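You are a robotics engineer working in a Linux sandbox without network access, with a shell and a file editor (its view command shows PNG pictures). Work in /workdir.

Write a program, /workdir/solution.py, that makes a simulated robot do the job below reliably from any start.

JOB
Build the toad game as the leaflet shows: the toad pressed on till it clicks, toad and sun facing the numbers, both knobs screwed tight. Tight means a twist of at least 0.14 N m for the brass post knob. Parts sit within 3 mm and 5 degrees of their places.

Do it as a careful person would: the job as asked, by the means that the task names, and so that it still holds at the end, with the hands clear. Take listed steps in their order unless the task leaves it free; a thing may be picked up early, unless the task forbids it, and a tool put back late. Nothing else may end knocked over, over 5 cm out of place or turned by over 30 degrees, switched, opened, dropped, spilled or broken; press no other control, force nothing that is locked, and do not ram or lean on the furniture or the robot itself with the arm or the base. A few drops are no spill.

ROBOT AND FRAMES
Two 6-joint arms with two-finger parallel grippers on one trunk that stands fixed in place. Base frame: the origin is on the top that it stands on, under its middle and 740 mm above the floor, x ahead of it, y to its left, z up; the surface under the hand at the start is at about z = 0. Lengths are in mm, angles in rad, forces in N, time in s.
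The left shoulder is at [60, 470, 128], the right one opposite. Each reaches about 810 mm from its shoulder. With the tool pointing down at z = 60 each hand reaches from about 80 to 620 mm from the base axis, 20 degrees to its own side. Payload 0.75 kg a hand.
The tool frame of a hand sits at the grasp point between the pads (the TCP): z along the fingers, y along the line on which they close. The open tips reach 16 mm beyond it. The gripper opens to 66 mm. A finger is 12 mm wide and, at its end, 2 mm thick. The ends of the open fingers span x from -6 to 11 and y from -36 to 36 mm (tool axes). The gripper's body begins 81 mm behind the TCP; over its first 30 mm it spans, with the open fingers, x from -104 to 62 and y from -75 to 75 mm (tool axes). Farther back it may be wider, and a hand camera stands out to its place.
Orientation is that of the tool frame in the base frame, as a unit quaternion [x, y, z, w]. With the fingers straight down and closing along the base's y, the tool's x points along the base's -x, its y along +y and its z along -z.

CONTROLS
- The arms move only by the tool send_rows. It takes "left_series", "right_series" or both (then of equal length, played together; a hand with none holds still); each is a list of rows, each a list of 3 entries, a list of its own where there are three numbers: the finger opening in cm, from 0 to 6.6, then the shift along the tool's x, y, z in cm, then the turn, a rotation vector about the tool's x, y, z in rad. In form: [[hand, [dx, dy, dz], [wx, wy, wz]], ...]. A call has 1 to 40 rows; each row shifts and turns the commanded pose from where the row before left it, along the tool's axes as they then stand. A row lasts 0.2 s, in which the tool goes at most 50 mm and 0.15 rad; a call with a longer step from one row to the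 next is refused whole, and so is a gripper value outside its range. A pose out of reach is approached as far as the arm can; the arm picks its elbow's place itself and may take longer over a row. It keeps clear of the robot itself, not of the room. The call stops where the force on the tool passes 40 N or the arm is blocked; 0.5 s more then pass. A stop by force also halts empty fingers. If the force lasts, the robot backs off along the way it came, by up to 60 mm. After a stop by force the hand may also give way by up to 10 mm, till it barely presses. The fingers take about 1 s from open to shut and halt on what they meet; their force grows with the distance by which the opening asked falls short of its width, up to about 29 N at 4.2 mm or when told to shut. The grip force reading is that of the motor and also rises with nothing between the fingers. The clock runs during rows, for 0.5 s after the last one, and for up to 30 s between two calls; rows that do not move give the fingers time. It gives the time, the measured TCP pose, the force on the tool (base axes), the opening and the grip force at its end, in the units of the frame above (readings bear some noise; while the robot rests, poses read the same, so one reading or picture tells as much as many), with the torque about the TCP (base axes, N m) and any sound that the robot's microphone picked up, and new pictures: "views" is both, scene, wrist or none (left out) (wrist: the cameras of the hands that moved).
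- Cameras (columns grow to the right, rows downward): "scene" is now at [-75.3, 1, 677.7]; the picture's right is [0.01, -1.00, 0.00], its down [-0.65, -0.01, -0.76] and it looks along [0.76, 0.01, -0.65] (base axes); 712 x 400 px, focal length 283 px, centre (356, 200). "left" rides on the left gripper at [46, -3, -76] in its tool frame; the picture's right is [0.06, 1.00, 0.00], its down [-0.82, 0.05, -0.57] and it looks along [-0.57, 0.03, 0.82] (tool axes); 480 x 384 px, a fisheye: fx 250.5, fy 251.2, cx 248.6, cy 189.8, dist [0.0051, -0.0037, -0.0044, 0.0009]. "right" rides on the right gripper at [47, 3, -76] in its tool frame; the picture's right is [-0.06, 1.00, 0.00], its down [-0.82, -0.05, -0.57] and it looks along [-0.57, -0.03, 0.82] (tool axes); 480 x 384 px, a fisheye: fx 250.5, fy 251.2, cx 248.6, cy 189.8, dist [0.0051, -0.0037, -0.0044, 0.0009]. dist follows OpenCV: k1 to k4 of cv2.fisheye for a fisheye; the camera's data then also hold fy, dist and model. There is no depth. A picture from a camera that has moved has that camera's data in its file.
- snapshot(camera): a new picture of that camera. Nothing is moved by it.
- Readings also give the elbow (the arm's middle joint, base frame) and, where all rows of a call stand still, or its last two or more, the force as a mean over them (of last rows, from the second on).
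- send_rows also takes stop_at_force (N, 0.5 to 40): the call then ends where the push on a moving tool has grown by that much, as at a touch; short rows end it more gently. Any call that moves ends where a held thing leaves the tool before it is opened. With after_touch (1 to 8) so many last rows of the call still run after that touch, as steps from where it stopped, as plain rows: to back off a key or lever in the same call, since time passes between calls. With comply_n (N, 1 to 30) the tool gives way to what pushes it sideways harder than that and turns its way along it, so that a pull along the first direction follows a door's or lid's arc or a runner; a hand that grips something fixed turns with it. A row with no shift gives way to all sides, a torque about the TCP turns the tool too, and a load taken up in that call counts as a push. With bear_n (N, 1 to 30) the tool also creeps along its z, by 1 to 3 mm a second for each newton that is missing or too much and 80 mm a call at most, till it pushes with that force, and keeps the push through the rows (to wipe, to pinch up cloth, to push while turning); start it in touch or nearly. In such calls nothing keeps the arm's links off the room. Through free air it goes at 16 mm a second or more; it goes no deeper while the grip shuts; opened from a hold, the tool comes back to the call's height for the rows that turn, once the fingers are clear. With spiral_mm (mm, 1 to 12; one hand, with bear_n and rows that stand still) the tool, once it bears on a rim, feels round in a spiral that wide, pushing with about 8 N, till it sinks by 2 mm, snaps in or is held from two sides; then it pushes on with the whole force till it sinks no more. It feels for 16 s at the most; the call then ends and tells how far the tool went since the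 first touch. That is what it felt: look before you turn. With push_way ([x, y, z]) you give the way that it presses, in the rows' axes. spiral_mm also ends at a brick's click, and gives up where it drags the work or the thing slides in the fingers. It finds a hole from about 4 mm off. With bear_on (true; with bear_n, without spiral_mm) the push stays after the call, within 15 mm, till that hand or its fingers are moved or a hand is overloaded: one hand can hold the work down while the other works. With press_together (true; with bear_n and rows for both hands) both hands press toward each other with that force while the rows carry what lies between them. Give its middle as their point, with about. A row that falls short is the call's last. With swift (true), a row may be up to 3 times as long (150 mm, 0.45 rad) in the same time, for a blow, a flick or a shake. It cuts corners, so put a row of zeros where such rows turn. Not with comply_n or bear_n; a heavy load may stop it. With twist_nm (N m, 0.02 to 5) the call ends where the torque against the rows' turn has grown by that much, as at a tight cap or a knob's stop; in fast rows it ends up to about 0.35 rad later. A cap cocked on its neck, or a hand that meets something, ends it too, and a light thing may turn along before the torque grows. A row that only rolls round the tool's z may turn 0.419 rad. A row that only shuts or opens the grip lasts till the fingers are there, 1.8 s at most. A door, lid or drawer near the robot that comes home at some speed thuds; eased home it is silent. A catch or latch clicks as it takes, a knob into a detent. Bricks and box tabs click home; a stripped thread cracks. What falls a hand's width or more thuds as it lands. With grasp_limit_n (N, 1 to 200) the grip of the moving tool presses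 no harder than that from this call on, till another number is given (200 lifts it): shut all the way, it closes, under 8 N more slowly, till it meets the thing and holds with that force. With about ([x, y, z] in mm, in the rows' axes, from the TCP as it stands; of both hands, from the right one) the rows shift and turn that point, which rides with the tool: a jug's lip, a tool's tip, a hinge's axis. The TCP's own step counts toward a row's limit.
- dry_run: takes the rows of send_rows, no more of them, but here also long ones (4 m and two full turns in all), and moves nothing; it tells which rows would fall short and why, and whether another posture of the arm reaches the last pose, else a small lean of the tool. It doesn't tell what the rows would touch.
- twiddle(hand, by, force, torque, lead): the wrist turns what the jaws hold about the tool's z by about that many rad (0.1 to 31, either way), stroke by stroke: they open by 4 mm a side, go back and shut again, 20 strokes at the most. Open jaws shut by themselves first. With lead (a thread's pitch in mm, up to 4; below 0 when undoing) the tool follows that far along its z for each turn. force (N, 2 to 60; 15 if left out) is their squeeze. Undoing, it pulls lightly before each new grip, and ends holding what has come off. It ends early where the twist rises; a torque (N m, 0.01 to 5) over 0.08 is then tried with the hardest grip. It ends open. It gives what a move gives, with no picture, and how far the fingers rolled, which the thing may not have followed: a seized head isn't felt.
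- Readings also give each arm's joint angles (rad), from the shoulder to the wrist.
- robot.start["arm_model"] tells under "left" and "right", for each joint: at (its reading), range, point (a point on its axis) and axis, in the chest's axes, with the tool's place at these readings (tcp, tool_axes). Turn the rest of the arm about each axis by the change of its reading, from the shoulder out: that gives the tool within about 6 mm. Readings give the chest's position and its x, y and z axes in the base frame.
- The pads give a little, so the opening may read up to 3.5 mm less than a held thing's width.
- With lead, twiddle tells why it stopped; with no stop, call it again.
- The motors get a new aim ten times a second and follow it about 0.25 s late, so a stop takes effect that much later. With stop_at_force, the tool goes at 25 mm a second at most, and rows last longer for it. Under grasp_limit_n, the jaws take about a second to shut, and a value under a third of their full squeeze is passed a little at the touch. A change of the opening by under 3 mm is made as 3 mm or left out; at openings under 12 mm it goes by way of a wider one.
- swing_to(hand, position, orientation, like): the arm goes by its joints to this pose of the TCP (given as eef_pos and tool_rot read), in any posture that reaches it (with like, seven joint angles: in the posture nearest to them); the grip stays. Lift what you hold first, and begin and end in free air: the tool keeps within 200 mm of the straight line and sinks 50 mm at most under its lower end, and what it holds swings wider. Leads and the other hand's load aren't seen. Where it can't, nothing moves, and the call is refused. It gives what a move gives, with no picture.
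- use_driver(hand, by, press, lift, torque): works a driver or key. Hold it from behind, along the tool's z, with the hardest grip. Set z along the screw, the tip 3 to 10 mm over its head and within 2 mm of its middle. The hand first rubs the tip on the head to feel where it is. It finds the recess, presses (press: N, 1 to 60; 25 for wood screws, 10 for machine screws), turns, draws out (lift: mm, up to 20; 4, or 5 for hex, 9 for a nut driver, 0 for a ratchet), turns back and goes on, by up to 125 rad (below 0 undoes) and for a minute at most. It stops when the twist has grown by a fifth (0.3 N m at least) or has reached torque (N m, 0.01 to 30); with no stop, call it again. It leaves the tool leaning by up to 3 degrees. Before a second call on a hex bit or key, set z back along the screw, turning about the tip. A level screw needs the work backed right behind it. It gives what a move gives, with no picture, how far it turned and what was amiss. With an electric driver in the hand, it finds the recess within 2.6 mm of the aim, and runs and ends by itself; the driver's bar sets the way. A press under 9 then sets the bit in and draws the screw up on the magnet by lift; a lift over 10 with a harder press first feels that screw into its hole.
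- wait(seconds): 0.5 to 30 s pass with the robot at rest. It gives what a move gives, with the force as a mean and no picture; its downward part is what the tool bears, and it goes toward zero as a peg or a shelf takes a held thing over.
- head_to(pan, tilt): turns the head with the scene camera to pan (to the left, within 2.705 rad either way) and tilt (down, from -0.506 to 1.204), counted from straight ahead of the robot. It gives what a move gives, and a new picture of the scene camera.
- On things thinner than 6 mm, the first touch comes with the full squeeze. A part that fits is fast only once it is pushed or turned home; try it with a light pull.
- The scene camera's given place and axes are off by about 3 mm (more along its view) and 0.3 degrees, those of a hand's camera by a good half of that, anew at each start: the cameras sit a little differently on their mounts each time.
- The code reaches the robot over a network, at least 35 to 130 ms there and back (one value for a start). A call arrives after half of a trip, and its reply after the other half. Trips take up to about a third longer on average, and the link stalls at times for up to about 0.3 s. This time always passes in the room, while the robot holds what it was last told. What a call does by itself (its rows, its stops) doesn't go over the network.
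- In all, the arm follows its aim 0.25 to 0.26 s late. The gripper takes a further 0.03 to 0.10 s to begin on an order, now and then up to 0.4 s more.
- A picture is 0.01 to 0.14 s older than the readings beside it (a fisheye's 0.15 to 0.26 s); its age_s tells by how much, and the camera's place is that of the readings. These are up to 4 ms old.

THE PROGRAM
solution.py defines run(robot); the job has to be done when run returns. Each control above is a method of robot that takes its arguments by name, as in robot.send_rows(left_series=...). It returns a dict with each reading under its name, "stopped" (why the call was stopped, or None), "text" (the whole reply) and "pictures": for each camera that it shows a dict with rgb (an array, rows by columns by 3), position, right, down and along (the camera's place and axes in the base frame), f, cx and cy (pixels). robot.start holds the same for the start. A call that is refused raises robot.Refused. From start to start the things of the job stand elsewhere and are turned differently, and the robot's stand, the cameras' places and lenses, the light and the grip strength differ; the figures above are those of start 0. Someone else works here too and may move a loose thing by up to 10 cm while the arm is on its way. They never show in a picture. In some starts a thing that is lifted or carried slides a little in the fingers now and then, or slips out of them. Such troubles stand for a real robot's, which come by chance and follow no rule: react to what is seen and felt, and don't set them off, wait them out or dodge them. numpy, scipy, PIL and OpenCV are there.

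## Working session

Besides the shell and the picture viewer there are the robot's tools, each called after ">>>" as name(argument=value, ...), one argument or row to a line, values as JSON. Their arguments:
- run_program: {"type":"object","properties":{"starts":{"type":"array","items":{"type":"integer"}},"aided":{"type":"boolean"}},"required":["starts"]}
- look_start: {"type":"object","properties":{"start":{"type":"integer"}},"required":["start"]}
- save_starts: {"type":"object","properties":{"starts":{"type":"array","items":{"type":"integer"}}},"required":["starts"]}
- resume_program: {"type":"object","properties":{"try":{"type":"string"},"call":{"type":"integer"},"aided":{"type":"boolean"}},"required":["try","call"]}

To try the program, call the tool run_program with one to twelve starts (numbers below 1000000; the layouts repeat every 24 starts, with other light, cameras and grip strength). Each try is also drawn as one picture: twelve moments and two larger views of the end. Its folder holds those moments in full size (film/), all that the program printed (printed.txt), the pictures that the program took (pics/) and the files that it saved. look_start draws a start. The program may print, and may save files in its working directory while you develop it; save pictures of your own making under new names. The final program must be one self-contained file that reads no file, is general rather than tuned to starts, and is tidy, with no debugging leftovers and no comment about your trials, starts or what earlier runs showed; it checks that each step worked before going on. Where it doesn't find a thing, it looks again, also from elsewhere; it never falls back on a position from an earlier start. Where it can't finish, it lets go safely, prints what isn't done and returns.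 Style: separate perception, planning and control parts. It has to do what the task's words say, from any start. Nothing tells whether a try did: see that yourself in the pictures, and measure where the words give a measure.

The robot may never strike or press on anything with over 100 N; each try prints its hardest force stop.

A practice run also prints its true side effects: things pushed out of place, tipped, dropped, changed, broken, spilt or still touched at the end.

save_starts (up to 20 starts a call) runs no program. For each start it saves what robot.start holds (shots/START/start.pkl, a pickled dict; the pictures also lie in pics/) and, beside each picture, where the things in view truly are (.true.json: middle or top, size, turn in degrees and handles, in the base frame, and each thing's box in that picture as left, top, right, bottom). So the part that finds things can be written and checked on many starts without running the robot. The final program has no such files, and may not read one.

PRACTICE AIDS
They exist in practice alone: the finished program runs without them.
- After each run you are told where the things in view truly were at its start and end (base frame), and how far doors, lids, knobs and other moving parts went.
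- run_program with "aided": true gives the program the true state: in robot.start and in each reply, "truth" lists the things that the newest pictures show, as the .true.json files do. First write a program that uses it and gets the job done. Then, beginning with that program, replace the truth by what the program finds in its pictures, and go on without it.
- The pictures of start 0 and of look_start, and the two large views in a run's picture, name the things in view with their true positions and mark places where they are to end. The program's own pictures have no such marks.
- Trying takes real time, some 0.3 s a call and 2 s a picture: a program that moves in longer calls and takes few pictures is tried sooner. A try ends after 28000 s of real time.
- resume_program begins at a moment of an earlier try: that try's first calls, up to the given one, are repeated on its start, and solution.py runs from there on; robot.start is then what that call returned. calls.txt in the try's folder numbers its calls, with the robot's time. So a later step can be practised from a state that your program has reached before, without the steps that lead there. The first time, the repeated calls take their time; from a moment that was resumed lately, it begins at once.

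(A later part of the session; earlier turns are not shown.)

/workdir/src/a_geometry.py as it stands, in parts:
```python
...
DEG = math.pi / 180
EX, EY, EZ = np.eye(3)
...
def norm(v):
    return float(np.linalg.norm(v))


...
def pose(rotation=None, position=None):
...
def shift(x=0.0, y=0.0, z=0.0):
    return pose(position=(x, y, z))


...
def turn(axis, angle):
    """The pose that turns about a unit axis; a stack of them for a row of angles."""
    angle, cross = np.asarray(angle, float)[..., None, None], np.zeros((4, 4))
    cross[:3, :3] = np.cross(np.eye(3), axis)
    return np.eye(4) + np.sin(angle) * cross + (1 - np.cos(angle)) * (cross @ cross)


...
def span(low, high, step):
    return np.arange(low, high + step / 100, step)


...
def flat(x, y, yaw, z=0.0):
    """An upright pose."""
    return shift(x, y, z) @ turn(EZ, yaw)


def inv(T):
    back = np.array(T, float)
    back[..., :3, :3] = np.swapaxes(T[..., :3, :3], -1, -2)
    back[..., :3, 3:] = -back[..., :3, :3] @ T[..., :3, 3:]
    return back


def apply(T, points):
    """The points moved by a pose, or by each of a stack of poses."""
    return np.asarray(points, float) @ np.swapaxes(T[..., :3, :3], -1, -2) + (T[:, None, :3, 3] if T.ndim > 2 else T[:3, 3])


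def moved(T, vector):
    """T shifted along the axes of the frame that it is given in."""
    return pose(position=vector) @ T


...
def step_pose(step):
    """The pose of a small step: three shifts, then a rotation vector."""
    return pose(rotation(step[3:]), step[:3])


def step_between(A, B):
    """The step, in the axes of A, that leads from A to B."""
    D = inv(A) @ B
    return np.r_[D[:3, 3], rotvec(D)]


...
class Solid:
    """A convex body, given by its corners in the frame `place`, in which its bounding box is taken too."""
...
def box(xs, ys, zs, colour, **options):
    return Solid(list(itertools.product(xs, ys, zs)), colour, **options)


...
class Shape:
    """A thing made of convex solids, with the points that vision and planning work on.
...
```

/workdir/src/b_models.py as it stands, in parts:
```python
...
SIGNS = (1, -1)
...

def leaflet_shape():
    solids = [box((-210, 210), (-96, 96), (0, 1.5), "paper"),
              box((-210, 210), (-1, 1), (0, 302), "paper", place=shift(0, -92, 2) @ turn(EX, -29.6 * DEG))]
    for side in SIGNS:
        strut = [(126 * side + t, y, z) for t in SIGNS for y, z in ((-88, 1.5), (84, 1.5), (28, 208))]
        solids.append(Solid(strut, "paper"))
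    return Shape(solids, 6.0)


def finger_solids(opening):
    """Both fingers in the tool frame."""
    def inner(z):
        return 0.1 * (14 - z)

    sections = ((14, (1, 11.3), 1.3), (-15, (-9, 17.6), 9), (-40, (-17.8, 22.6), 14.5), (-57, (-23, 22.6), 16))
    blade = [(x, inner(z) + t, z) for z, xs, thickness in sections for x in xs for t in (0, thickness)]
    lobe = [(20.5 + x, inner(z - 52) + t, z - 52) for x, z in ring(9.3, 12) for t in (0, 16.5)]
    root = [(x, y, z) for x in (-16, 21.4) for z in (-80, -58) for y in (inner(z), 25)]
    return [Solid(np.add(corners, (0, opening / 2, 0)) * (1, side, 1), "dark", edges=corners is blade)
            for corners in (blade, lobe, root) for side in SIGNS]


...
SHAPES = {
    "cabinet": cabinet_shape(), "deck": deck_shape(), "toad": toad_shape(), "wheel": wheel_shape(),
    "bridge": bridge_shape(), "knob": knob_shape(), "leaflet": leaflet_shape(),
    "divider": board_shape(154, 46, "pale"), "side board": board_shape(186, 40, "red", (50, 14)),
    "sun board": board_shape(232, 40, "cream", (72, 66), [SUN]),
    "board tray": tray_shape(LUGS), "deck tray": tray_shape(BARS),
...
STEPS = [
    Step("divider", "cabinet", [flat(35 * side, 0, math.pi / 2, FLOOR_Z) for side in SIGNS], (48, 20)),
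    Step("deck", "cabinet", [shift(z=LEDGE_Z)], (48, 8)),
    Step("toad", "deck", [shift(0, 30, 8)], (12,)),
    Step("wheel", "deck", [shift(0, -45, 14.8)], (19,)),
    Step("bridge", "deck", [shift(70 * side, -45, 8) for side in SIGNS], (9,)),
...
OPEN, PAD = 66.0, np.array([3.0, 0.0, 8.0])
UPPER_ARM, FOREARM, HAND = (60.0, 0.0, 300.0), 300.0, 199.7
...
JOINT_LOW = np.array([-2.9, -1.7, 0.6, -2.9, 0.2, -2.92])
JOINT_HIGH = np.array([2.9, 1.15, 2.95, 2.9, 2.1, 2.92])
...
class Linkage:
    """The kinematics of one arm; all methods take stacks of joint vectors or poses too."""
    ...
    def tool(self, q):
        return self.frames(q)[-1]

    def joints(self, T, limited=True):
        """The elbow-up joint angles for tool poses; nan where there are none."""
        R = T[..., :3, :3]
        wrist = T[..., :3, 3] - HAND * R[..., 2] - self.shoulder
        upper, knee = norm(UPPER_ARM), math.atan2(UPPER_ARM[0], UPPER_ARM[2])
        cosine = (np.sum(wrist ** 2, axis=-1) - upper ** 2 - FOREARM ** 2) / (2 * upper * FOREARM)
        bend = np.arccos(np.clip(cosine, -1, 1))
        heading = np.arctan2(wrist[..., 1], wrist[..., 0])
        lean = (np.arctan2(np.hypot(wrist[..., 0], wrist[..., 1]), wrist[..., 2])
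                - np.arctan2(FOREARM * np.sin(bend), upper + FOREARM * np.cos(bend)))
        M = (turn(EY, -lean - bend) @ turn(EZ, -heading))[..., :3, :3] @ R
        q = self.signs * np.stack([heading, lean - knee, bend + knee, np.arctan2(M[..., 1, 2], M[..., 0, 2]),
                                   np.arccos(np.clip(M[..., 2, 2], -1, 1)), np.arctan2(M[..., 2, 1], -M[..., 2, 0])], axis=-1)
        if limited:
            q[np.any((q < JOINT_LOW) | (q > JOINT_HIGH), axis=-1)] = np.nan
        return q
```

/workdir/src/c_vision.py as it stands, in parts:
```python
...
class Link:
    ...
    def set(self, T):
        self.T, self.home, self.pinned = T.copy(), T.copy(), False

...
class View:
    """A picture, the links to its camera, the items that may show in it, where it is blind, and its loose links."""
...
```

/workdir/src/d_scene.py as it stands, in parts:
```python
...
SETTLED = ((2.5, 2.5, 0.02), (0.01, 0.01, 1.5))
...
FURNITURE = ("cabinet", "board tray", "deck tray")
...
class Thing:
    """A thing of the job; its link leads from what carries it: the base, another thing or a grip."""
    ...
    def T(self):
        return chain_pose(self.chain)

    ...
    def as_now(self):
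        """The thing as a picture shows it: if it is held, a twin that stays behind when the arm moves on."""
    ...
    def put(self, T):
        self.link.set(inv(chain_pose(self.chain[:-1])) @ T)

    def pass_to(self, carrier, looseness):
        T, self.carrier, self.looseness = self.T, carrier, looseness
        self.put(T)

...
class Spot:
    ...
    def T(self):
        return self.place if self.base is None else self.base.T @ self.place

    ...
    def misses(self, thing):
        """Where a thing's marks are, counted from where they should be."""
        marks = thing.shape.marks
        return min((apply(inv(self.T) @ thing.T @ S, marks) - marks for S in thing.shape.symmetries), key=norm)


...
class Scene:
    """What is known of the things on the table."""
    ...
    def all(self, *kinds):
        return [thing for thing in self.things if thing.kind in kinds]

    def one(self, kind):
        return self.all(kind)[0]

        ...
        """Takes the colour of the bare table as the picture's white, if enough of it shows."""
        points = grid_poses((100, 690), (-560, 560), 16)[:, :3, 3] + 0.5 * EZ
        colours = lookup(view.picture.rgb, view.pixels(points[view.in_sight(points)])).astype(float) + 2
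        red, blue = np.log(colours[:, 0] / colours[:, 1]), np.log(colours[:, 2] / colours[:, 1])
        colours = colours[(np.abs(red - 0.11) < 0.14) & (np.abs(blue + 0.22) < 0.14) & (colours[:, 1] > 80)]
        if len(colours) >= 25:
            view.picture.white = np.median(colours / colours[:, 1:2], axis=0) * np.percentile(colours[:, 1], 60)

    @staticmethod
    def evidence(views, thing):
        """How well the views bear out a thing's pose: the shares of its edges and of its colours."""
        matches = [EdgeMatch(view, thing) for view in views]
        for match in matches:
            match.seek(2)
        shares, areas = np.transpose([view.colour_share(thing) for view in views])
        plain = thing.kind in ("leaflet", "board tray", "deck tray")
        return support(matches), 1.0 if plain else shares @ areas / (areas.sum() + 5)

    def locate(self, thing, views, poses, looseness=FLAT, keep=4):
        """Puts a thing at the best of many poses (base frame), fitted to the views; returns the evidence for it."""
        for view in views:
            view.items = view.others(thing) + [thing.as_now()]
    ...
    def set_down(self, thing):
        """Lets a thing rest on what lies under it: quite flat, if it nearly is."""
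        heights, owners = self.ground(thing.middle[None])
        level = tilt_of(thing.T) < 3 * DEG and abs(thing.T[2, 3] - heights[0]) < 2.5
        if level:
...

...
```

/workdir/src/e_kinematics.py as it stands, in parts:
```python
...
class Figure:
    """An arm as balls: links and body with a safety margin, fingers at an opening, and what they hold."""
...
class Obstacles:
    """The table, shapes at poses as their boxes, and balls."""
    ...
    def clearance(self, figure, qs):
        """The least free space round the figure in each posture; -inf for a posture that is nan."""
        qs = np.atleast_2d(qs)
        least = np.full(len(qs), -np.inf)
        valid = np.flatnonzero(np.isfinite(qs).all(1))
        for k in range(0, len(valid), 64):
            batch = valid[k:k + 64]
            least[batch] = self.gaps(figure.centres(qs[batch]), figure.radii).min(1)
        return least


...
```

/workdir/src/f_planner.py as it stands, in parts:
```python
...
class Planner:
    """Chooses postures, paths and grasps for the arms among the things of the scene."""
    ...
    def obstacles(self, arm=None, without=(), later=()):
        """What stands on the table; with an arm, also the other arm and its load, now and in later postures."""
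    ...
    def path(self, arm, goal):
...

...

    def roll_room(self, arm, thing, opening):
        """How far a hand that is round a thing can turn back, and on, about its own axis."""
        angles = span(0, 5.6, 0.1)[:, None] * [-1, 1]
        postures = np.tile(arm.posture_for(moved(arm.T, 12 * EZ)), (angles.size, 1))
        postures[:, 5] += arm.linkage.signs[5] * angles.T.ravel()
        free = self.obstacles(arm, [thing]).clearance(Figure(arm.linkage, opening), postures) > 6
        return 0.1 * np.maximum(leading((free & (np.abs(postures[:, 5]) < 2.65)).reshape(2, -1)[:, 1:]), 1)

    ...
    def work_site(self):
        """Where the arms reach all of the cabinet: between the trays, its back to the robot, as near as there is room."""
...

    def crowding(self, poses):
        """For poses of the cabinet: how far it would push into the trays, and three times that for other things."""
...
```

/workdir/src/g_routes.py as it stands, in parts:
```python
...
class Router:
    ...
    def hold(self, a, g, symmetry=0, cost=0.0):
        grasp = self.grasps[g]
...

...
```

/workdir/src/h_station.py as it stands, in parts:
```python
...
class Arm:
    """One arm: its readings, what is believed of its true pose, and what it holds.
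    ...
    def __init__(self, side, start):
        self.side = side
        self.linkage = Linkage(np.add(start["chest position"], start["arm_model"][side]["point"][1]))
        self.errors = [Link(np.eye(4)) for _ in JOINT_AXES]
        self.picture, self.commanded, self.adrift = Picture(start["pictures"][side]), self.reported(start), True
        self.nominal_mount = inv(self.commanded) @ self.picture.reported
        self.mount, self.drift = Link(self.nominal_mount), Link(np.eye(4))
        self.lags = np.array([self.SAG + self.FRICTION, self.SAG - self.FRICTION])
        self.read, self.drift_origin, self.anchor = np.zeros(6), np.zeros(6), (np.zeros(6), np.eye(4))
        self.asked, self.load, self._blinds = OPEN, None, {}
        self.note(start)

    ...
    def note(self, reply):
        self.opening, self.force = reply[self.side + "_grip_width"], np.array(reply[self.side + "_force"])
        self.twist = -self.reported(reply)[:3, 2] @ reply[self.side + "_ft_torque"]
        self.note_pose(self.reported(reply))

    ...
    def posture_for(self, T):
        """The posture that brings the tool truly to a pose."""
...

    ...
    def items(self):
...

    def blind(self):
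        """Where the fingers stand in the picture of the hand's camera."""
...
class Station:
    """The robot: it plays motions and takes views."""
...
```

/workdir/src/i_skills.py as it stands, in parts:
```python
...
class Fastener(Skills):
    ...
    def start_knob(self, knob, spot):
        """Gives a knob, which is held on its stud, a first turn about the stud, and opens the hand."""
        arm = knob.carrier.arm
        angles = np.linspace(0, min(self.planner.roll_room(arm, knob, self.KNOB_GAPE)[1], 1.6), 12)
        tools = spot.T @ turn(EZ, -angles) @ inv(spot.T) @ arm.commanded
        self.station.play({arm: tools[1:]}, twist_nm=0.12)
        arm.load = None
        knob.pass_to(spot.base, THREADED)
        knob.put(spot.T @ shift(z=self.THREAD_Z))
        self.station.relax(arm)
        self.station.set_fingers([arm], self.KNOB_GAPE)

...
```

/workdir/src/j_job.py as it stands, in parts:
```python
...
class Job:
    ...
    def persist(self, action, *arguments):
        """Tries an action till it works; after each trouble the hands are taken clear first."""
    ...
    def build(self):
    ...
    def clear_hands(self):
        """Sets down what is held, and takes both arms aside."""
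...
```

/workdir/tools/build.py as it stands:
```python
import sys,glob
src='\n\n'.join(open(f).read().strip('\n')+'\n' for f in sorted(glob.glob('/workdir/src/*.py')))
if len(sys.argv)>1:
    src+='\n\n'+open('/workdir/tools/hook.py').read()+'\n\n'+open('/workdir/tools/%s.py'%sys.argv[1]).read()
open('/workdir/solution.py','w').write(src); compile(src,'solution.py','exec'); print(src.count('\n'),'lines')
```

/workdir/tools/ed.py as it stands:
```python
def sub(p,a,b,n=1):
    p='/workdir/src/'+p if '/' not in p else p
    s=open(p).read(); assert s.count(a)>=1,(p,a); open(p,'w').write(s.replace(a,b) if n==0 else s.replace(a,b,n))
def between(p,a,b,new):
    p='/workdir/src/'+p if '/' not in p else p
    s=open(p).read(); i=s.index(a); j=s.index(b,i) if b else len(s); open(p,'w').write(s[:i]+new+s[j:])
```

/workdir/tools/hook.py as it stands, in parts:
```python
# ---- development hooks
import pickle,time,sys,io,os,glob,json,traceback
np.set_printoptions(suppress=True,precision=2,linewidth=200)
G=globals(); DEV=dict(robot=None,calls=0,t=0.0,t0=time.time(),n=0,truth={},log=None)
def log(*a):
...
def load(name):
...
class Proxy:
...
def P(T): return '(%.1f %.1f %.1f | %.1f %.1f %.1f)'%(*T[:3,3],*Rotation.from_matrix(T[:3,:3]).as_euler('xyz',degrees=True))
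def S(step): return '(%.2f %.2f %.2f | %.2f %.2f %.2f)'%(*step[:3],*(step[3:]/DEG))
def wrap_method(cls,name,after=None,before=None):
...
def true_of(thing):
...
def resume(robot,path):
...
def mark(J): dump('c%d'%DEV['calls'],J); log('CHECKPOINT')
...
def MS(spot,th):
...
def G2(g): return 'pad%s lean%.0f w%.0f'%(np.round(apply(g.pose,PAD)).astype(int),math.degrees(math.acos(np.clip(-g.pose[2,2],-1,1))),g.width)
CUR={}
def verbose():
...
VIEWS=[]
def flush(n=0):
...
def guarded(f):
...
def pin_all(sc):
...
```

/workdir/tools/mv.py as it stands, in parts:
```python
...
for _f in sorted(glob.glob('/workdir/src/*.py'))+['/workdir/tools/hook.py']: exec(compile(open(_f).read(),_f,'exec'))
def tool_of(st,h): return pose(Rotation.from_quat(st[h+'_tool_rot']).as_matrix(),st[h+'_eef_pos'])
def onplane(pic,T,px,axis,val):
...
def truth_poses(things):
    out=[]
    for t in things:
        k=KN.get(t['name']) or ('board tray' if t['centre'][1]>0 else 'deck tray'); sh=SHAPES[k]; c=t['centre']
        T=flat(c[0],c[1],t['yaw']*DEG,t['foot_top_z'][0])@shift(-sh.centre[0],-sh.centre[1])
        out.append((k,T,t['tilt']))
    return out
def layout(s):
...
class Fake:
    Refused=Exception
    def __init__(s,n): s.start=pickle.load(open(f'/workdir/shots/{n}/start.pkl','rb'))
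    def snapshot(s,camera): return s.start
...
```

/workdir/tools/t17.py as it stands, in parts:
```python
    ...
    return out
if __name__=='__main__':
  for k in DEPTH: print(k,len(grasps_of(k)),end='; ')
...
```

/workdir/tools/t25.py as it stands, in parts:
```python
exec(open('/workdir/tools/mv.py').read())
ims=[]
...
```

```bash
cd /workdir; cat > /tmp/e2.py <<'EOF'
exec(open('/workdir/tools/ed.py').read())
H='/workdir/tools/hook.py'
between(H,'def resume(robot,path):','def mark','''def resume(robot,path):
    robot=Proxy(robot); J=load('/workdir/runs/'+path); DEV['calls']=int(path.split('/c')[-1]); DEV['t']=robot.start['t']
    if not isinstance(J,Job):
        J.station.__dict__.setdefault('sounds',''); J=Job(J.station,J.planner); J.parts=J.scene.all(*[s.kind for s in STEPS]); J.site=J.scene.one('cabinet').T
    DEV['J']=J
    return J
def fresh(robot):
    st=Station(Proxy(robot),Scene()); DEV['J']=Job(st,Planner(st.scene,st.arms)); return DEV['J']
def truth():
    t=DEV['truth']; return t.get('things',[]) if isinstance(t,dict) else t
def TR(*kinds):
    for th in DEV['J'].scene.all(*kinds):
        t=true_of(th)
        if t: log('  true',th.kind,t['centre'],t['yaw'],t['tilt'],t['foot_top_z'],'believed',P(th.T),np.round(th.middle))
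''')
between(H,'def verbose():','VIEWS=[]','''def verbose():
    G['print']=lambda *a:(log('PRINT',*a),sys.stdout.write('[%d] '%DEV['calls']+' '.join(map(str,a))+'\\n'))
    wrap_method(Router,'route',lambda r,s,*a:log('ROUTE',s.thing.kind,r.hold.arm.side,r.way,'%.1f'%r.cost,G2(r.hold.grasp),P(r.target),r.taker and G2(r.taker.grasp)))
    wrap_method(Fitter,'insert',before=lambda s,th,spot,lips:CUR.update(spot=spot),after=lambda r,s,th,spot,lips:log('INSERTED',th.kind,MS(spot,th)))
    wrap_method(Fitter,'watch',before=lambda s,th,*a:CUR.update(pre=MS(CUR['spot'],th)),after=lambda r,s,th,*a:log('watch',CUR['pre'],'|',MS(CUR['spot'],th),np.round(s.scene.evidence(r[-2:],th),2)))
    wrap_method(Fitter,'observe',lambda r,s,th,spot,*a,**k:log('observed',len(r),MS(CUR['spot'],th),S(step_between(shift(*PAD),th.carrier.link.T)),np.round(s.scene.evidence(r,spot.base),2)))
    wrap_method(Fitter,'lower',lambda r,s,th,T,*a,**k:log('lowered',S(step_between(T,th.carrier.arm.T)),th.carrier.arm.force))
    wrap_method(Fitter,'check_sight',lambda r,s,th,views:(log('sight',th.kind,r,np.round(s.scene.evidence(views,th),2),P(th.T),MS(CUR['spot'],th) if CUR.get('seat') else ''),r or TR(th.kind)))
    wrap_method(Fitter,'check_seat',before=lambda *a:CUR.update(seat=1),after=lambda r,s,th,spot:(CUR.update(seat=0),TR(th.kind,'cabinet')))
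    wrap_method(Scene,'find_in_hand',before=lambda s,th,v:CUR.update(ih=th.in_hand),after=lambda r,s,th,v:log('in hand',S(step_between(CUR['ih'],th.in_hand))))
    wrap_method(Scene,'search',lambda r,s,th,views,*a:log('search',th.kind,r,P(th.T),np.round(s.evidence(views,th),2)))
    wrap_method(Scene,'find_near',lambda r,s,th,view:log('find_near',th.kind,r,P(th.T),np.round(s.evidence([view],th),2)))
    wrap_method(Planner,'next_pull',lambda r,s,goal:log('pull',len(r[0]),P(r[0][-1]),'goal',P(goal),'crowd %.0f'%s.crowding(r[0]).max(),[P(g) for g in r[1]]))
    wrap_method(Scout,'check_table',lambda r,s:log('table',[(t.kind,np.round(s.scene.evidence([VIEWS[-1][1]],t)[0],2).item()) for t in s.scene.all(*FURNITURE,'leaflet')]))
    wrap_method(Fastener,'stroke',lambda r,s,arm,k,spot,gently:(log('stroke',r,'%.1f'%spot.misses(k)[0,2],gently),TR('knob')))
    wrap_method(Fastener,'tighten',lambda r,s,arm:log('tighten',r,'%.2f'%arm.twist))
    wrap_method(Job,'survey',lambda r,s:TR(*SHAPES))
    wrap_method(Job,'persist',before=lambda s,action,*a:(log('=====',action.__name__,a and a[0].kind),action.__name__!='survey' and mark(s)))
    wrap_method(Station,'set_fingers',lambda r,s,arms,o:log('fingers',o,[a.opening for a in arms]) if o==0 else 0)
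    def keep(r,s,*a): VIEWS.append((DEV['calls'],r)); flush(3)
    wrap_method(Station,'look',keep)
''')
between(H,'def guarded(f):','def pin_all','''def guarded(f):
    def run(robot):
        try: f(robot)
        except Exception: log(traceback.format_exc()[-900:]); print('CRASH'); mark(DEV['J'])
        finally: flush()
    return run
def finish(J,skip=False):
    try:
        if not skip: J.build()
        else:
            for step in STEPS:
                while J.open_places[step.kind]: J.persist(J.build_in,step)
    except Trouble as e: print('Stopped',e)
    J.persist(J.clear_hands); print('open',{k:len(v) for k,v in J.open_places.items() if v},'calls',DEV['calls'],'t %.0f'%DEV['t'],'real %.0f'%(time.time()-DEV['t0']))
''')
EOF
python3 /tmp/e2.py
cat > tools/x_full.py <<'EOF'
verbose(); Job.ATTEMPTS=4
@guarded
def run(robot): finish(fresh(robot))
EOF
cat > tools/x_k2.py <<'EOF'
verbose(); Job.ATTEMPTS=3
@guarded
def run(robot):
    J=resume(robot,'026_start0/c758'); sc=J.scene; pin_all(sc)
    for k in sc.all('knob'): k.put(flat(*k.T[:2,3],0)); sc.set_down(k)
    for s in STEPS[:7]: J.open_places[s.kind]=[]
    finish(J,True)
EOF
python3 tools/build.py x_k2; python3 -c "
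import pyflakes" 2>&1; head -5 runs/026_start0/calls.txt; ls runs/026_start0 | head -20
```

```text
2727 lines
Traceback (most recent call last):
  File "<string>", line 2, in <module>
    import pyflakes
ModuleNotFoundError: No module named 'pyflakes'
1 1.2 s head_to
2 1.7 s snapshot
3 5.9 s swing_to
4 7.9 s send_rows
5 8.3 s snapshot
c494.pkl
c544.pkl
c684.pkl
c758.pkl
calls.txt
film
film.png
log.txt
pics
printed.txt
solution.py
v452.pkl
v452.png
v457.pkl
v457.png
v460.pkl
v460.png
v467.pkl
v467.png
v470.pkl
```

>>> resume_program(
  try="026_start0",
  call=758,
  aided=true,
)

```text
start 0: the program crashed; ended at 1029 s after 0 calls; force stops 0; side effects: none; picture: runs/034_start0/film.png
truly, at the start (base frame, mm): toad game cabinet middle [525.0, 2.0, 59.0], turned 90.0 degrees; cream sun board middle [357.0, 319.0, 58.0], turned 83.0 degrees; red side board middle [402.0, 314.0, 32.0], turned 83.0 degrees; red side board middle [448.0, 309.0, 32.0], turned 83.0 degrees; pale divider middle [494.0, 303.0, 28.0], turned 83.0 degrees; pale divider middle [539.0, 298.0, 28.0], turned 83.0 degrees; green deck middle [433.0, -282.0, 40.0], turned 89.0 degrees; yellow paddle wheel middle [578.0, -283.0, 16.0], turned 89.0 degrees; chrome bridge middle [585.0, 232.0, 23.0], turned 83.0 degrees; chrome bridge middle [627.0, 351.0, 22.0], turned -53.0 degrees; brass toad middle [582.0, -202.0, 34.0], turned 89.0 degrees; brass post knob middle [498.0, -455.0, 9.0], turned 142.0 degrees; brass post knob middle [621.0, -445.0, 9.0], turned -131.0 degrees; toad game leaflet middle [171.0, 116.0, 133.0], turned 94.0 degrees; grey parts tray middle [483.0, -283.0, 12.0], turned 89.0 degrees; grey parts tray middle [478.0, 305.0, 10.0], turned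 83.0 degrees
truly, at the end (base frame, mm): toad game cabinet middle [432.0, 13.0, 59.0], turned 91.0 degrees; cream sun board middle [334.0, 11.0, 119.0], turned 91.0 degrees; red side board middle [434.0, -109.0, 93.0], turned 1.0 degrees; red side board middle [431.0, 135.0, 93.0], turned -179.0 degrees; pale divider middle [431.0, 48.0, 33.0], turned -179.0 degrees; pale divider middle [432.0, -22.0, 33.0], turned 1.0 degrees; green deck middle [433.0, 14.0, 75.0], turned 91.0 degrees; yellow paddle wheel middle [479.0, 14.0, 84.0], turned 91.0 degrees; chrome bridge middle [479.0, -56.0, 84.0], turned 91.0 degrees; chrome bridge middle [477.0, 84.0, 84.0], turned -89.0 degrees; brass toad middle [407.0, 14.0, 95.0], turned 91.0 degrees; brass post knob middle [498.0, -455.0, 9.0], turned 142.0 degrees; brass post knob middle [621.0, -445.0, 9.0], turned -131.0 degrees; grey parts tray middle [477.0, 305.0, 10.0], turned 83.0 degrees; toad game leaflet middle [171.0, 116.0, 133.0], turned 94.0 degrees; grey parts tray middle [491.0, -279.0, 12.0], turned 90.0 degrees
Traceback (most recent call last):
  File "solution.py", line 2702, in run
    try: f(robot)
         ~^^^^^^^
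  File "solution.py", line 2727, in run
    finish(J,True)
    ~~~~~~^^^^^^^^
  File "solution.py", line 2711, in finish
    while J.open_places[step.kind]: J.persist(J.build_in,step)
                                    ~~~~~~~~~^^^^^^^^^^^^^^^^^
  File "solution.py", line 2637, in g
    if before: before(*a,**k)
               ~~~~~~^^^^^^^^
  File "solution.py", line 2686, in <lambda>
    wrap_method(Job,'persist',before=lambda s,action,*a:(log('=====',action.__name__,a and a[0].kind),action.__name__!='survey' and mark(s)))
                                                         ~~~^^^^^^^^^^^^^^^^^^^^^^^^^^^^^^^^^^^^^^^^^
  File "solution.py", line 2574, in log
    print('[%d %.0f %.0f]'%(DEV['calls'],DEV['t'],time.time()-DEV['t0']),*a,file=DEV['log'],flush=True)
    ~~~~~^^^^^^^^^^^^^^^^^^^^^^^^^^^^^^^^^^^^^^^^^^^^^^^^^^^^^^^^^^^^^^^^^^^^^^^^^^^^^^^^^^^^^^^^^^^^^^
TypeError: verbose.<locals>.<lambda>() got an unexpected keyword argument 'file'

During handling of the above exception, another exception occurred:

Traceback (most recent call last):
  File "solution.py", line 2703, in run
    except Exception: log(traceback.format_exc()[-900:]); print('CRASH'); mark(DEV['J'])
                      ~~~^^^^^^^^^^^^^^^^^^^^^^^^^^^^^^^
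  File "solution.py", line 2574, in log
    print('[%d %.0f %.0f]'%(DEV['calls'],DEV['t'],time.time()-DEV['t0']),*a,file=DEV['log'],flush=True)
    ~~~~~^^^^^^^^^^^^^^^^^^^^^^^^^^^^^^^^^^^^^^^^^^^^^^^^^^^^^^^^^^^^^^^^^^^^^^^^^^^^^^^^^^^^^^^^^^^^^^
TypeError: verbose.<locals>.<lambda>() got an unexpected keyword argument 'file'
```

```bash
cd /workdir; python3 - <<'EOF'
exec(open('/workdir/tools/ed.py').read())
H='/workdir/tools/hook.py'
sub(H,"    print('[%d %.0f %.0f]'%(DEV['calls'],DEV['t'],time.time()-DEV['t0']),*a,file=DEV['log'],flush=True)","    builtins.print('[%d %.0f %.0f]'%(DEV['calls'],DEV['t'],time.time()-DEV['t0']),*a,file=DEV['log'],flush=True)")
sub(H,"import pickle,","import builtins,pickle,")
EOF
cat > tools/sim.py <<'EOF'
# kinematic stand-in for the robot: tests planning and control flow without vision
exec(open('/workdir/tools/mv.py').read())
class Kin:
    class Refused(Exception): pass
    def __init__(s,n):
        s.start=pickle.load(open(f'/workdir/shots/{n}/start.pkl','rb')); s.sides=('left','right'); s.t=0; s.n=0; s.pics=0
        s.L={h:Linkage(np.add(s.start['chest position'],s.start['arm_model'][h]['point'][1])) for h in s.sides}
        s.cmd={h:tool_of(s.start,h) for h in s.sides}; s.q={h:s.L[h].joints(s.cmd[h],False) for h in s.sides}; s.w={h:66.0 for h in s.sides}; s.width={h:23.8 for h in s.sides}; s.twist=0; s.turns=0
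    def go(s,h):
        q=s.L[h].joints(s.cmd[h],False)+Arm.SAG; s.q[h]=np.clip(s.q[h],q-Arm.FRICTION,q+Arm.FRICTION)
        if np.any(s.q[h]<JOINT_LOW-0.12) or np.any(s.q[h]>JOINT_HIGH+0.12): s.bad.add('%s %s'%(h,np.round(s.q[h],1)))
    bad=set()
    def reply(s,text='',stopped=None):
        r=dict(text=text,stopped=stopped,t=s.t); s.n+=1
        for h in s.sides:
            T=s.L[h].tool(s.q[h]); r.update({h+'_eef_pos':T[:3,3],h+'_tool_rot':Rotation.from_matrix(T[:3,:3]).as_quat(),h+'_grip_width':s.w[h],h+'_force':[0,0,0],h+'_ft_torque':-s.twist*T[:3,2]})
        return r
    def wait(s,seconds): s.t+=seconds; return s.reply()
    def head_to(s,**k): return s.reply()
    def swing_to(s,hand,position,orientation,like): s.cmd[hand]=pose(Rotation.from_quat(orientation).as_matrix(),position); s.go(hand); s.t+=1; return s.reply()
    def send_rows(s,left_series=None,right_series=None,**k):
        for h,rows in zip(s.sides,(left_series,right_series)):
            for w,d,r in rows or ():
                assert norm(d)<=5 and norm(r)<=(0.15 if norm(d)+norm(r[:2])>0 else 0.419) and 0<=w<=6.6,(w,d,r)
                s.cmd[h]=s.cmd[h]@step_pose(np.r_[np.multiply(d,10),r]); s.go(h); s.w[h]=10*w if w else s.width[h]
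        s.t+=0.5+0.2*len(left_series or right_series); stop=None
        if 'twist_nm' in k:
            s.turns+=1
            if s.turns%10 in (9,0): stop='twist'; s.twist=0.3
        return s.reply('heard: snap' if 'bear_n' in k else '',stop)
def world(n):
    R=Kin(n); st=Station(R,Scene()); J=Job(st,Planner(st.scene,st.arms)); DEV['J']=J; R.bad=set()
    J.scene.things=[Thing(k,T) for k,T,tilt in layout(n)]
    for t in J.scene.things:
        if t.kind not in FURNITURE+('leaflet',):
            o=[u for u in J.scene.all('board tray','deck tray') if np.all(np.abs(apply(inv(u.T),t.middle)[:2])<(127,147))]
            if o: t.pass_to(o[0],SETTLED)
    J.parts=J.scene.all(*[s.kind for s in STEPS]); J.site=J.planner.work_site()
    for s in STEPS: J.open_places[s.kind]=J.open_places[s.kind][:len(J.scene.all(s.kind))]
    return J,R
def _look(s,arm=None):
    s.robot.pics+=1; s.robot.t+=1; arm=arm or s.arms[0]
    return View(arm.picture,arm.chain+[arm.mount],[t.as_now() for t in s.scene.things],arm.blind(),arm.free)
Station.look=_look; Scene.refine=lambda *a,**k:[]; Scene.evidence=staticmethod(lambda *a:(0.9,0.9)); Scene.locate=lambda *a,**k:(0.9,0.9); Scene.find_near=lambda *a:True
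wrap_method(Fitter,'take',before=lambda s,th,hold:s.station.robot.width.update({hold.arm.side:hold.grasp.width}))
wrap_method(Fastener,'stroke',lambda r,s,arm,k,spot,g:k.put(spot.T@shift(z=1)))
wrap_method(Fitter,'check_seat',before=lambda s,th,spot:th.put(spot.T))
OUT=[]
def note(x): OUT.append(x); V and builtins.print('   ',x,flush=True)
V=False; G['print']=lambda *a:note('!!'+' '.join(map(str,a)))
wrap_method(Planner,'next_pull',lambda r,s,goal:note('pull%d/c%.0f'%(len(r[0]),s.crowding(r[0]).max())))
wrap_method(Fitter,'take',before=lambda s,th,hold:note('%s:%s%s'%(th.kind[:4],hold.arm.side[0].upper(),'h' if th.held else '')+(' '+G2(hold.grasp)+P(th.T) if V else '')))
wrap_method(Fitter,'observe',lambda r,s,*a,**k:len(r)<3 and note('views%d'%len(r)))
wrap_method(Fastener,'screw',lambda r,s,k,spot:0)
wrap_method(Planner,'roll_room',lambda r,s,arm,*a:min(r[0]+r[1],9)<4 and note('room%.1f'%(r[0]+r[1])))
Job.ATTEMPTS=2
def whole(n,only=None):
    J,R=world(n); OUT.clear(); t0=time.time()
    try:
        J.persist(J.set_cabinet)
        for step in STEPS if only is None else ():
            while J.open_places[step.kind]: J.persist(J.build_in,step)
        J.clear_hands()
    except Trouble as e: note('STOP')
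    builtins.print(n,np.round(J.site[:2,3]),' '.join(OUT),'| calls',R.n+R.pics,'pics',R.pics,'t %.0f cpu %.0f'%(R.t,time.time()-t0),list(R.bad)[:3] or '',flush=True)
    return J
if __name__=='__main__':
    V='v' in sys.argv
    for n in [int(a) for a in sys.argv[1:] if a.isdigit()]: whole(n,'drag' if 'drag' in sys.argv else None)
EOF
time python3 tools/sim.py 0 v
```

```text
    pull9/c0
    divi:L pad[ 0  0 34] lean15 w6(494.0 303.0 5.0 | 0.0 0.0 83.0)
    divi:L pad[45  0 34] lean30 w6(539.0 298.0 5.0 | 0.0 0.0 83.0)
    divi:Rh pad[ 0  0 34] lean30 w6(398.1 -0.5 178.5 | -20.8 -0.4 85.5)
    deck:R pad[ 0 30 17] lean15 w14(433.0 -282.0 23.0 | 0.0 0.0 89.0)
    toad:R pad[ 0  0 14] lean20 w45(579.0 -201.9 5.0 | 0.0 0.0 89.0)
    whee:R pad[ 0  0 13] lean30 w22(578.0 -283.0 5.0 | 0.0 0.0 89.0)
    brid:L pad[ 0  0 33] lean20 w12(627.0 351.0 0.0 | 0.0 0.0 -53.0)
    brid:L pad[ 0  0 33] lean50 w12(585.0 232.0 5.0 | 0.0 0.0 83.0)
    sun :L pad[ 0  0 94] lean15 w6(357.0 319.0 5.0 | 0.0 0.0 83.0)
    side:L pad[ 0  0 42] lean0 w6(402.0 314.0 5.0 | 0.0 0.0 83.0)
    side:L pad[76  0 28] lean30 w6(448.0 309.0 5.0 | 0.0 0.0 83.0)
    side:Rh pad[ 0  0 42] lean15 w6(399.6 -90.6 174.8 | -20.8 -0.4 85.5)
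    knob:R pad[ 2  2 12] lean0 w25(498.0 -455.0 0.0 | 0.0 0.0 142.0)Traceback (most recent call last):
  File "/workdir/tools/sim.py", line 69, in <module>
    for n in [int(a) for a in sys.argv[1:] if a.isdigit()]: whole(n,'drag' if 'drag' in sys.argv else None)
                                                            ~~~~~^^^^^^^^^^^^^^^^^^^^^^^^^^^^^^^^^^^^^^^^^^
  File "/workdir/tools/sim.py", line 62, in whole
    while J.open_places[step.kind]: J.persist(J.build_in,step)
                                    ~~~~~~~~~^^^^^^^^^^^^^^^^^
  File "/workdir/src/j_job.py", line 20, in persist
    return action(*arguments)
  File "/workdir/src/j_job.py", line 70, in build_in
    self.fastener.screw(part, spot)
    ~~~~~~~~~~~~~~~~~~~^^^^^^^^^^^^
  File "/workdir/tools/hook.py", line 71, in g
    r=f(*a,**k)
  File "/workdir/src/i_skills.py", line 439, in screw
    was_tight, tight = tight, self.stroke(arm, knob, spot, gently=tight)
                              ~~~~~~~~~~~^^^^^^^^^^^^^^^^^^^^^^^^^^^^^^^
  File "/workdir/tools/hook.py", line 72, in g
    if after: after(r,*a,**k)
              ~~~~~^^^^^^^^^^
TypeError: <lambda>() got an unexpected keyword argument 'gently'

real	0m17.847s
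user	0m20.416s
sys	0m0.536s
```

```bash
cd /workdir; sed -i 's/lambda r,s,arm,k,spot,g:/lambda r,s,arm,k,spot,gently:/' tools/sim.py; (python3 tools/sim.py $(seq 0 11) > /tmp/s1.txt 2>&1 &  python3 tools/sim.py $(seq 12 23) > /tmp/s2.txt 2>&1; wait); cat /tmp/s1.txt /tmp/s2.txt
```

```text
0 [430.  11.] pull9/c0 divi:L divi:L divi:Rh deck:R toad:R whee:R brid:L brid:L sun :L side:L side:L side:Rh knob:R knob:R knob:L knob:L | calls 593 pics 199 t 927 cpu 37 ['left [-2.8 -0.3  0.8 -1.9  2.3  3.1]', 'left [-2.8 -0.5  0.9 -1.9  2.2 -3.1]', 'left [-2.8 -0.3  0.8 -1.9  2.3 -3.1]']
1 [430. -45.] pull14/c6 pull7/c6 pull3/c0 pull2/c0 pull2/c0 pull2/c0 pull2/c0 !!Trouble: the cabinet did not come to its place. pull2/c0 pull2/c0 pull2/c0 pull2/c0 pull2/c0 pull2/c0 pull2/c0 !!Trouble: the cabinet did not come to its place. STOP | calls 172 pics 44 t 190 cpu 3 
2 [470. -43.] pull2/c0 !!Trouble: no two posts of the cabinet are within reach. !!Trouble: no two posts of the cabinet are within reach. STOP | calls 16 pics 5 t 26 cpu 1 
3 [430. -44.] pull9/c0 pull5/c0 divi:L divi:L divi:Rh deck:R toad:R whee:R brid:L brid:L brid:R sun :L side:L side:L side:Rh knob:R room0.8 room0.9 room0.9 room0.8 room0.9 room0.8 room0.9 room0.8 room0.9 room0.8 room0.9 room0.8 room0.9 room0.8 room0.9 room0.8 room0.9 room0.8 room0.9 knob:R knob:L knob:L room1.2 room1.3 room1.3 room1.2 room1.3 room1.2 room1.3 room1.2 room1.3 room1.2 room1.3 room1.2 room1.3 room1.2 room1.3 room1.2 room1.3 room1.3 room1.4 | calls 626 pics 206 t 894 cpu 52 
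4 [440.  55.] pull24/c6 pull7/c0 pull14/c4 pull17/c7 divi:L divi:L deck:R toad:R whee:R whee:L brid:L !!Trouble: there is no way to bring the bridge to its place. !!Trouble: there is no way to bring the bridge to its place. STOP | calls 274 pics 110 t 444 cpu 16 
5 [430.  56.] pull5/c0 divi:L divi:L deck:R toad:R whee:R brid:L brid:L sun :L side:L side:L side:Rh knob:R room0.2 room0.2 room0.2 room0.2 room0.2 room0.2 room0.2 room0.2 room0.2 room0.2 room0.4 room0.2 room0.3 room0.3 room0.2 room0.2 room0.2 room0.2 room0.2 knob:R knob:L knob:L room1.2 room2.1 room2.1 room2.0 room2.1 room2.0 room2.1 room2.0 room2.1 room2.0 room2.1 room2.0 room2.1 room2.0 room2.1 room2.0 room2.1 room2.0 room2.1 | calls 587 pics 197 t 830 cpu 46 
6 [430.  60.] pull17/c14 pull11/c1 divi:L divi:L deck:R toad:R whee:R whee:L brid:L brid:L sun :L side:L side:L side:Rh knob:R room0.8 room0.9 room1.1 room1.1 room0.2 room0.2 room0.2 room1.2 room1.1 room1.0 room1.1 room1.0 room1.1 room1.0 room1.1 room1.0 room1.1 room1.0 room1.1 knob:R knob:L knob:L room1.3 room2.2 room2.2 room2.2 room2.3 room2.1 room2.2 room2.1 room2.2 room2.1 room2.2 room2.1 room2.2 room2.1 room2.2 room2.1 room2.2 room2.1 room2.2 | calls 620 pics 204 t 896 cpu 38 
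7 [430.  12.] pull10/c4 pull15/c16 pull9/c0 divi:L divi:L deck:R toad:R whee:R brid:L !!Trouble: there is no way to bring the bridge to its place. !!Trouble: there is no way to bring the bridge to its place. STOP | calls 242 pics 103 t 362 cpu 9 
8 [430. -45.] pull21/c6 pull13/c6 divi:L divi:L divi:Rh deck:R toad:R whee:R brid:L brid:L brid:R sun :L side:L side:L side:Rh knob:R knob:L knob:L | calls 526 pics 186 t 828 cpu 35 
9 [430.  69.] pull8/c0 !!Trouble: no two posts of the cabinet are within reach. !!Trouble: no two posts of the cabinet are within reach. STOP | calls 16 pics 5 t 27 cpu 1 
10 [430.  50.] pull2/c0 !!Trouble: no two posts of the cabinet are within reach. !!Trouble: no two posts of the cabinet are within reach. STOP | calls 19 pics 5 t 29 cpu 1 
11 [430.  12.] divi:L divi:L divi:Rh deck:R toad:R whee:R brid:L brid:L sun :L side:L side:L side:Rh knob:R knob:R knob:L knob:L | calls 582 pics 196 t 930 cpu 48 
12 [430.   6.] pull6/c0 divi:L divi:L divi:Rh deck:R toad:R toad:R whee:R brid:L brid:L sun :L side:L side:L side:Rh knob:R knob:R knob:L knob:L | calls 613 pics 203 t 987 cpu 45 ['left [-2.8 -0.3  0.9 -1.9  2.3 -2.6]', 'left [-2.8 -0.4  1.  -1.9  2.2 -2.6]']
13 [430. -44.] pull10/c0 pull13/c7 pull10/c0 divi:L divi:L divi:Rh deck:R toad:R whee:R brid:L brid:L brid:R sun :L side:L side:L side:Rh knob:R room2.3 room2.4 room2.5 room2.4 room2.3 room2.2 room2.3 room2.2 room2.3 room2.2 room2.3 room2.2 room2.3 room2.2 room2.3 room2.2 room2.3 room2.2 room2.3 knob:R knob:L knob:L room1.0 room1.0 room2.7 room2.7 room0.2 room0.2 room1.1 room0.9 room1.0 room0.9 room1.0 room0.9 room1.0 room0.9 room1.0 room0.9 room1.0 room0.9 room1.0 | calls 639 pics 209 t 910 cpu 54 
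14 [430. -43.] pull8/c0 pull10/c0 pull19/c2 divi:L divi:L divi:Rh deck:R toad:R whee:R brid:L brid:L brid:R sun :L side:L side:L side:Rh knob:R room1.5 room2.0 room2.2 room2.1 room2.1 room2.0 room2.1 room2.0 room2.1 room2.0 room2.1 room2.0 room2.1 room2.0 room2.1 room2.0 room2.1 room2.0 room2.1 knob:R knob:L knob:L room1.0 room1.0 room3.0 room3.0 room0.2 room0.2 room1.1 room0.9 room1.0 room0.9 room1.0 room0.9 room1.0 room0.9 room1.0 room0.9 room1.0 room0.9 room1.0 | calls 639 pics 209 t 908 cpu 45 
15 [430.  54.] pull16/c6 pull11/c0 divi:L divi:L deck:R toad:R toad:L whee:R whee:L brid:L brid:L sun :L side:L side:L side:Rh knob:R knob:R knob:L knob:L | calls 631 pics 208 t 993 cpu 55 
16 [430.  76.] pull22/c0 pull7/c2 pull7/c13 divi:L divi:L deck:R toad:R whee:R whee:L brid:L brid:L brid:L sun :L side:L side:L side:Rh knob:R room1.1 room1.2 room1.1 room1.0 room1.1 room1.0 room1.1 room1.0 room1.1 room1.0 room1.1 room1.0 room1.1 room1.0 room1.1 room1.0 room1.1 room1.0 room1.1 knob:R knob:L knob:L room1.1 room1.4 room1.4 room1.3 room1.4 room1.3 room1.4 room1.3 room1.4 room1.3 room1.4 room1.3 room1.4 room1.3 room1.4 room1.3 room1.4 room1.3 room1.4 | calls 637 pics 211 t 870 cpu 52 
17 [430. -50.] pull15/c8 pull17/c8 pull6/c0 divi:L divi:L divi:Rh deck:R toad:R whee:R brid:L brid:L brid:R sun :L side:L side:L side:Rh knob:R room0.8 room0.9 room0.9 room0.9 room1.0 room0.8 room0.9 room0.8 room0.9 room0.8 room0.9 room0.8 room0.9 room0.8 room0.9 room0.8 room0.9 room0.7 room0.8 knob:R knob:L knob:L room0.3 room0.4 room0.4 room0.4 room0.5 room0.4 room0.5 room0.4 room0.5 room0.4 room0.5 room0.4 room0.5 room0.4 room0.5 room0.4 room0.5 room0.3 room0.4 | calls 641 pics 209 t 896 cpu 46 
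18 [430.  40.] pull15/c0 divi:L divi:L deck:R toad:R whee:R brid:L brid:L sun :L side:L side:L side:Rh knob:R room2.7 room2.7 room0.2 room0.2 room0.2 room0.2 room0.2 room0.2 room0.2 room0.4 room0.4 room0.4 room0.5 room0.4 room0.5 room0.3 room0.4 !!Trouble: there is no way to bring the knob to its place. !!Trouble: there is no way to bring the knob to its place. STOP | calls 450 pics 171 t 643 cpu 21 ['right [1.  0.4 1.3 0.  1.4 3.1]', 'right [ 1.   0.4  1.3  0.   1.4 -3.1]']
19 [430. -42.] pull17/c0 pull13/c10 pull10/c0 divi:L divi:L divi:Rh deck:R toad:R brid:L brid:L brid:R sun :L side:L side:L side:Rh knob:R knob:R knob:Lh !!Trouble: there is no way to bring the knob to its place. knob:Rh knob:R knob:Lh !!Trouble: there is no way to bring the knob to its place. STOP | calls 533 pics 183 t 844 cpu 49 
20 [430.  -4.] pull17/c18 pull18/c20 divi:L divi:L deck:R toad:R whee:R brid:L brid:L sun :L side:L side:L side:Rh knob:R room0.4 room0.4 room0.4 room0.4 room0.4 room0.4 room0.2 room0.2 room0.2 room0.2 room0.2 room0.2 room0.2 room1.8 room1.8 room1.7 room1.8 room1.7 room1.8 knob:R knob:L room0.6 room0.6 room0.7 room0.7 room0.7 room0.5 room0.6 room0.5 room0.6 room0.5 room0.6 room0.5 room0.6 room0.5 room0.6 room0.5 room0.6 room0.5 room0.6 | calls 579 pics 196 t 788 cpu 21 
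21 [430.  13.] pull14/c8 pull16/c8 divi:L divi:L deck:R toad:R whee:R brid:L brid:L sun :L side:L side:L side:Rh knob:R knob:R knob:L | calls 580 pics 196 t 903 cpu 22 
22 [430. -45.] pull6/c0 divi:L divi:L divi:Rh deck:R toad:R whee:R brid:L brid:L brid:R sun :L side:L side:L side:Rh knob:R room0.3 room0.4 room0.3 room0.4 room0.2 room0.2 room0.2 room0.2 room0.2 room0.2 room0.2 room0.2 room0.9 room0.7 room0.8 room0.7 room0.8 room0.7 room0.8 knob:R knob:L knob:L room1.6 room1.7 room1.7 room1.6 room1.7 room1.6 room1.7 room1.6 room1.7 room1.6 room1.7 room1.6 room1.7 room1.6 room1.7 room1.6 room1.7 room1.6 room1.7 | calls 612 pics 203 t 830 cpu 37 
23 [430. -42.] pull17/c1 pull12/c0 divi:L divi:L divi:Rh deck:R toad:R whee:R brid:L brid:L brid:R sun :L side:L side:L side:Rh knob:R room1.4 room1.9 room2.0 room1.9 room2.1 room2.0 room2.1 room2.0 room2.1 room2.0 room2.1 room2.0 room2.1 room2.0 room2.1 room2.0 room2.1 room2.0 room2.1 knob:R knob:L knob:L room0.6 room0.7 room0.8 room0.7 room0.6 room0.5 room0.6 room0.5 room0.6 room0.5 room0.6 room0.5 room0.6 room0.5 room0.6 room0.5 room0.6 room0.5 room0.6 | calls 627 pics 206 t 877 cpu 39 
```

```bash
cd /workdir; cat > tools/t26.py <<'EOF'
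exec(open('/workdir/tools/sim.py').read().split("if __name__")[0])
def rr(r,s,arm,thing,opening):
    if r[0]+r[1]<3:
        angles=span(-3,3,0.5); q=np.tile(arm.posture_for(moved(arm.T,12*EZ)),(len(angles),1)); q[:,5]=angles; fig=Figure(arm.linkage,opening)
        builtins.print(r,P(arm.T),arm.posture)
        for t in s.scene.things:
            c=Obstacles([(t.shape,t.T)]).clearance(fig,q)
            if c.min()<8 and t is not thing: builtins.print(t.kind,P(t.T),c)
        builtins.print(s.obstacles(arm,s.scene.things).clearance(fig,q)); sys.exit()
wrap_method(Planner,'roll_room',rr)
whole(int(sys.argv[1]))
EOF
python3 tools/t26.py 5 & python3 tools/t26.py 22; wait
```

```text
[0.1 0.1] (329.0 -69.1 128.5 | 180.0 -0.0 -165.0) [0.98 0.45 1.26 0.   1.43 0.72]
leaflet (211.0 11.0 0.0 | 0.0 0.0 92.0) [22.96 14.96  1.75 -2.53 -0.76  4.74 -8.53  2.48 -1.36 -2.53  2.38 16.8  27.06]
[40.   40.   40.   34.27 40.   40.   18.28 30.05 40.   36.37 37.68 40.   40.  ]
[0.2 0.1] (329.0 -169.6 128.5 | 180.0 -0.0 -120.0) [ 0.84  0.19  1.66 -0.    1.29 -0.21]
leaflet (200.0 -68.0 0.0 | 0.0 0.0 89.0) [26.05 22.15 10.12 -0.53 -1.89  3.66 -1.65 -5.94  8.01 -1.34 -1.76  6.21 23.83]
[40.   38.34 40.   40.   25.68 28.65 40.   40.   39.28 40.   40.   40.   40.  ]
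```

```bash
cd /workdir; cat > /tmp/e3.py <<'EOF'
exec(open('/workdir/tools/ed.py').read())
between('b_models.py','def leaflet_shape():','def finger_solids','''def leaflet_shape():
    panel = shift(0, -92, 2) @ turn(EX, -29.6 * DEG)
    solids = [box((-210, 210), (-96, 96), (0, 1.5), "paper"), box((-210, 210), (-1, 1), (0, 302), "paper", place=panel)]
    for side in SIGNS:
        strut = [(126 * side + t, y, z) for t in SIGNS for y, z in ((-88, 1.5), (84, 1.5), (28, 208))]
        solids.append(Solid(apply(inv(panel), strut), "paper", panel))
    return Shape(solids, 6.0)


''')
sub('b_models.py','''    def joints(self, T, limited=True):''','''    @staticmethod
    def outreach(q):
        """How far the wrist stands out from the shoulder's upright axis."""
        return UPPER_ARM[0] * np.cos(q[..., 1]) + UPPER_ARM[2] * np.sin(q[..., 1]) + FOREARM * np.sin(q[..., 1] + q[..., 2])

    def joints(self, T, limited=True):''')
sub('e_kinematics.py','''-inf for a posture that is nan."""''','''-inf for one that is nan or has the wrist over the shoulder."""''')
sub('e_kinematics.py','''valid = np.flatnonzero(np.isfinite(qs).all(1))''','''valid = np.flatnonzero(np.isfinite(qs).all(1) & (Linkage.outreach(qs) > 70))''')
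EOF
python3 /tmp/e3.py; python3 tools/build.py x_k2
```

```text
2732 lines
```

>>> resume_program(
  try="026_start0",
  call=758,
  aided=true,
)

```text
start 0: the program ran to its end; ended at 1510 s after 337 calls; force stops 0; side effects: none; picture: runs/035_start0/film.png
truly, at the start (base frame, mm): toad game cabinet middle [525.0, 2.0, 59.0], turned 90.0 degrees; cream sun board middle [357.0, 319.0, 58.0], turned 83.0 degrees; red side board middle [402.0, 314.0, 32.0], turned 83.0 degrees; red side board middle [448.0, 309.0, 32.0], turned 83.0 degrees; pale divider middle [494.0, 303.0, 28.0], turned 83.0 degrees; pale divider middle [539.0, 298.0, 28.0], turned 83.0 degrees; green deck middle [433.0, -282.0, 40.0], turned 89.0 degrees; yellow paddle wheel middle [578.0, -283.0, 16.0], turned 89.0 degrees; chrome bridge middle [585.0, 232.0, 23.0], turned 83.0 degrees; chrome bridge middle [627.0, 351.0, 22.0], turned -53.0 degrees; brass toad middle [582.0, -202.0, 34.0], turned 89.0 degrees; brass post knob middle [498.0, -455.0, 9.0], turned 142.0 degrees; brass post knob middle [621.0, -445.0, 9.0], turned -131.0 degrees; toad game leaflet middle [171.0, 116.0, 133.0], turned 94.0 degrees; grey parts tray middle [483.0, -283.0, 12.0], turned 89.0 degrees; grey parts tray middle [478.0, 305.0, 10.0], turned 83.0 degrees
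truly, at the end (base frame, mm): toad game cabinet middle [433.0, 9.0, 59.0], turned 92.0 degrees; cream sun board middle [334.0, 6.0, 119.0], turned 92.0 degrees; red side board middle [437.0, -112.0, 93.0], turned 1.0 degrees; red side board middle [430.0, 131.0, 93.0], turned -178.0 degrees; green deck middle [434.0, 10.0, 75.0], turned 92.0 degrees; yellow paddle wheel middle [479.0, 11.0, 84.0], turned 92.0 degrees; chrome bridge middle [480.0, -59.0, 84.0], turned 92.0 degrees; chrome bridge middle [476.0, 82.0, 84.0], turned -88.0 degrees; brass toad middle [407.0, 10.0, 95.0], turned 92.0 degrees; brass post knob middle [336.0, -118.0, 115.0], turned -167.0 degrees; brass post knob middle [329.0, 131.0, 115.0], turned 178.0 degrees; grey parts tray middle [477.0, 305.0, 10.0], turned 83.0 degrees; grey parts tray middle [491.0, -279.0, 12.0], turned 90.0 degrees; toad game leaflet middle [171.0, 116.0, 133.0], turned 94.0 degrees
[1095] open {} calls 1095 t 1510 real 883
```

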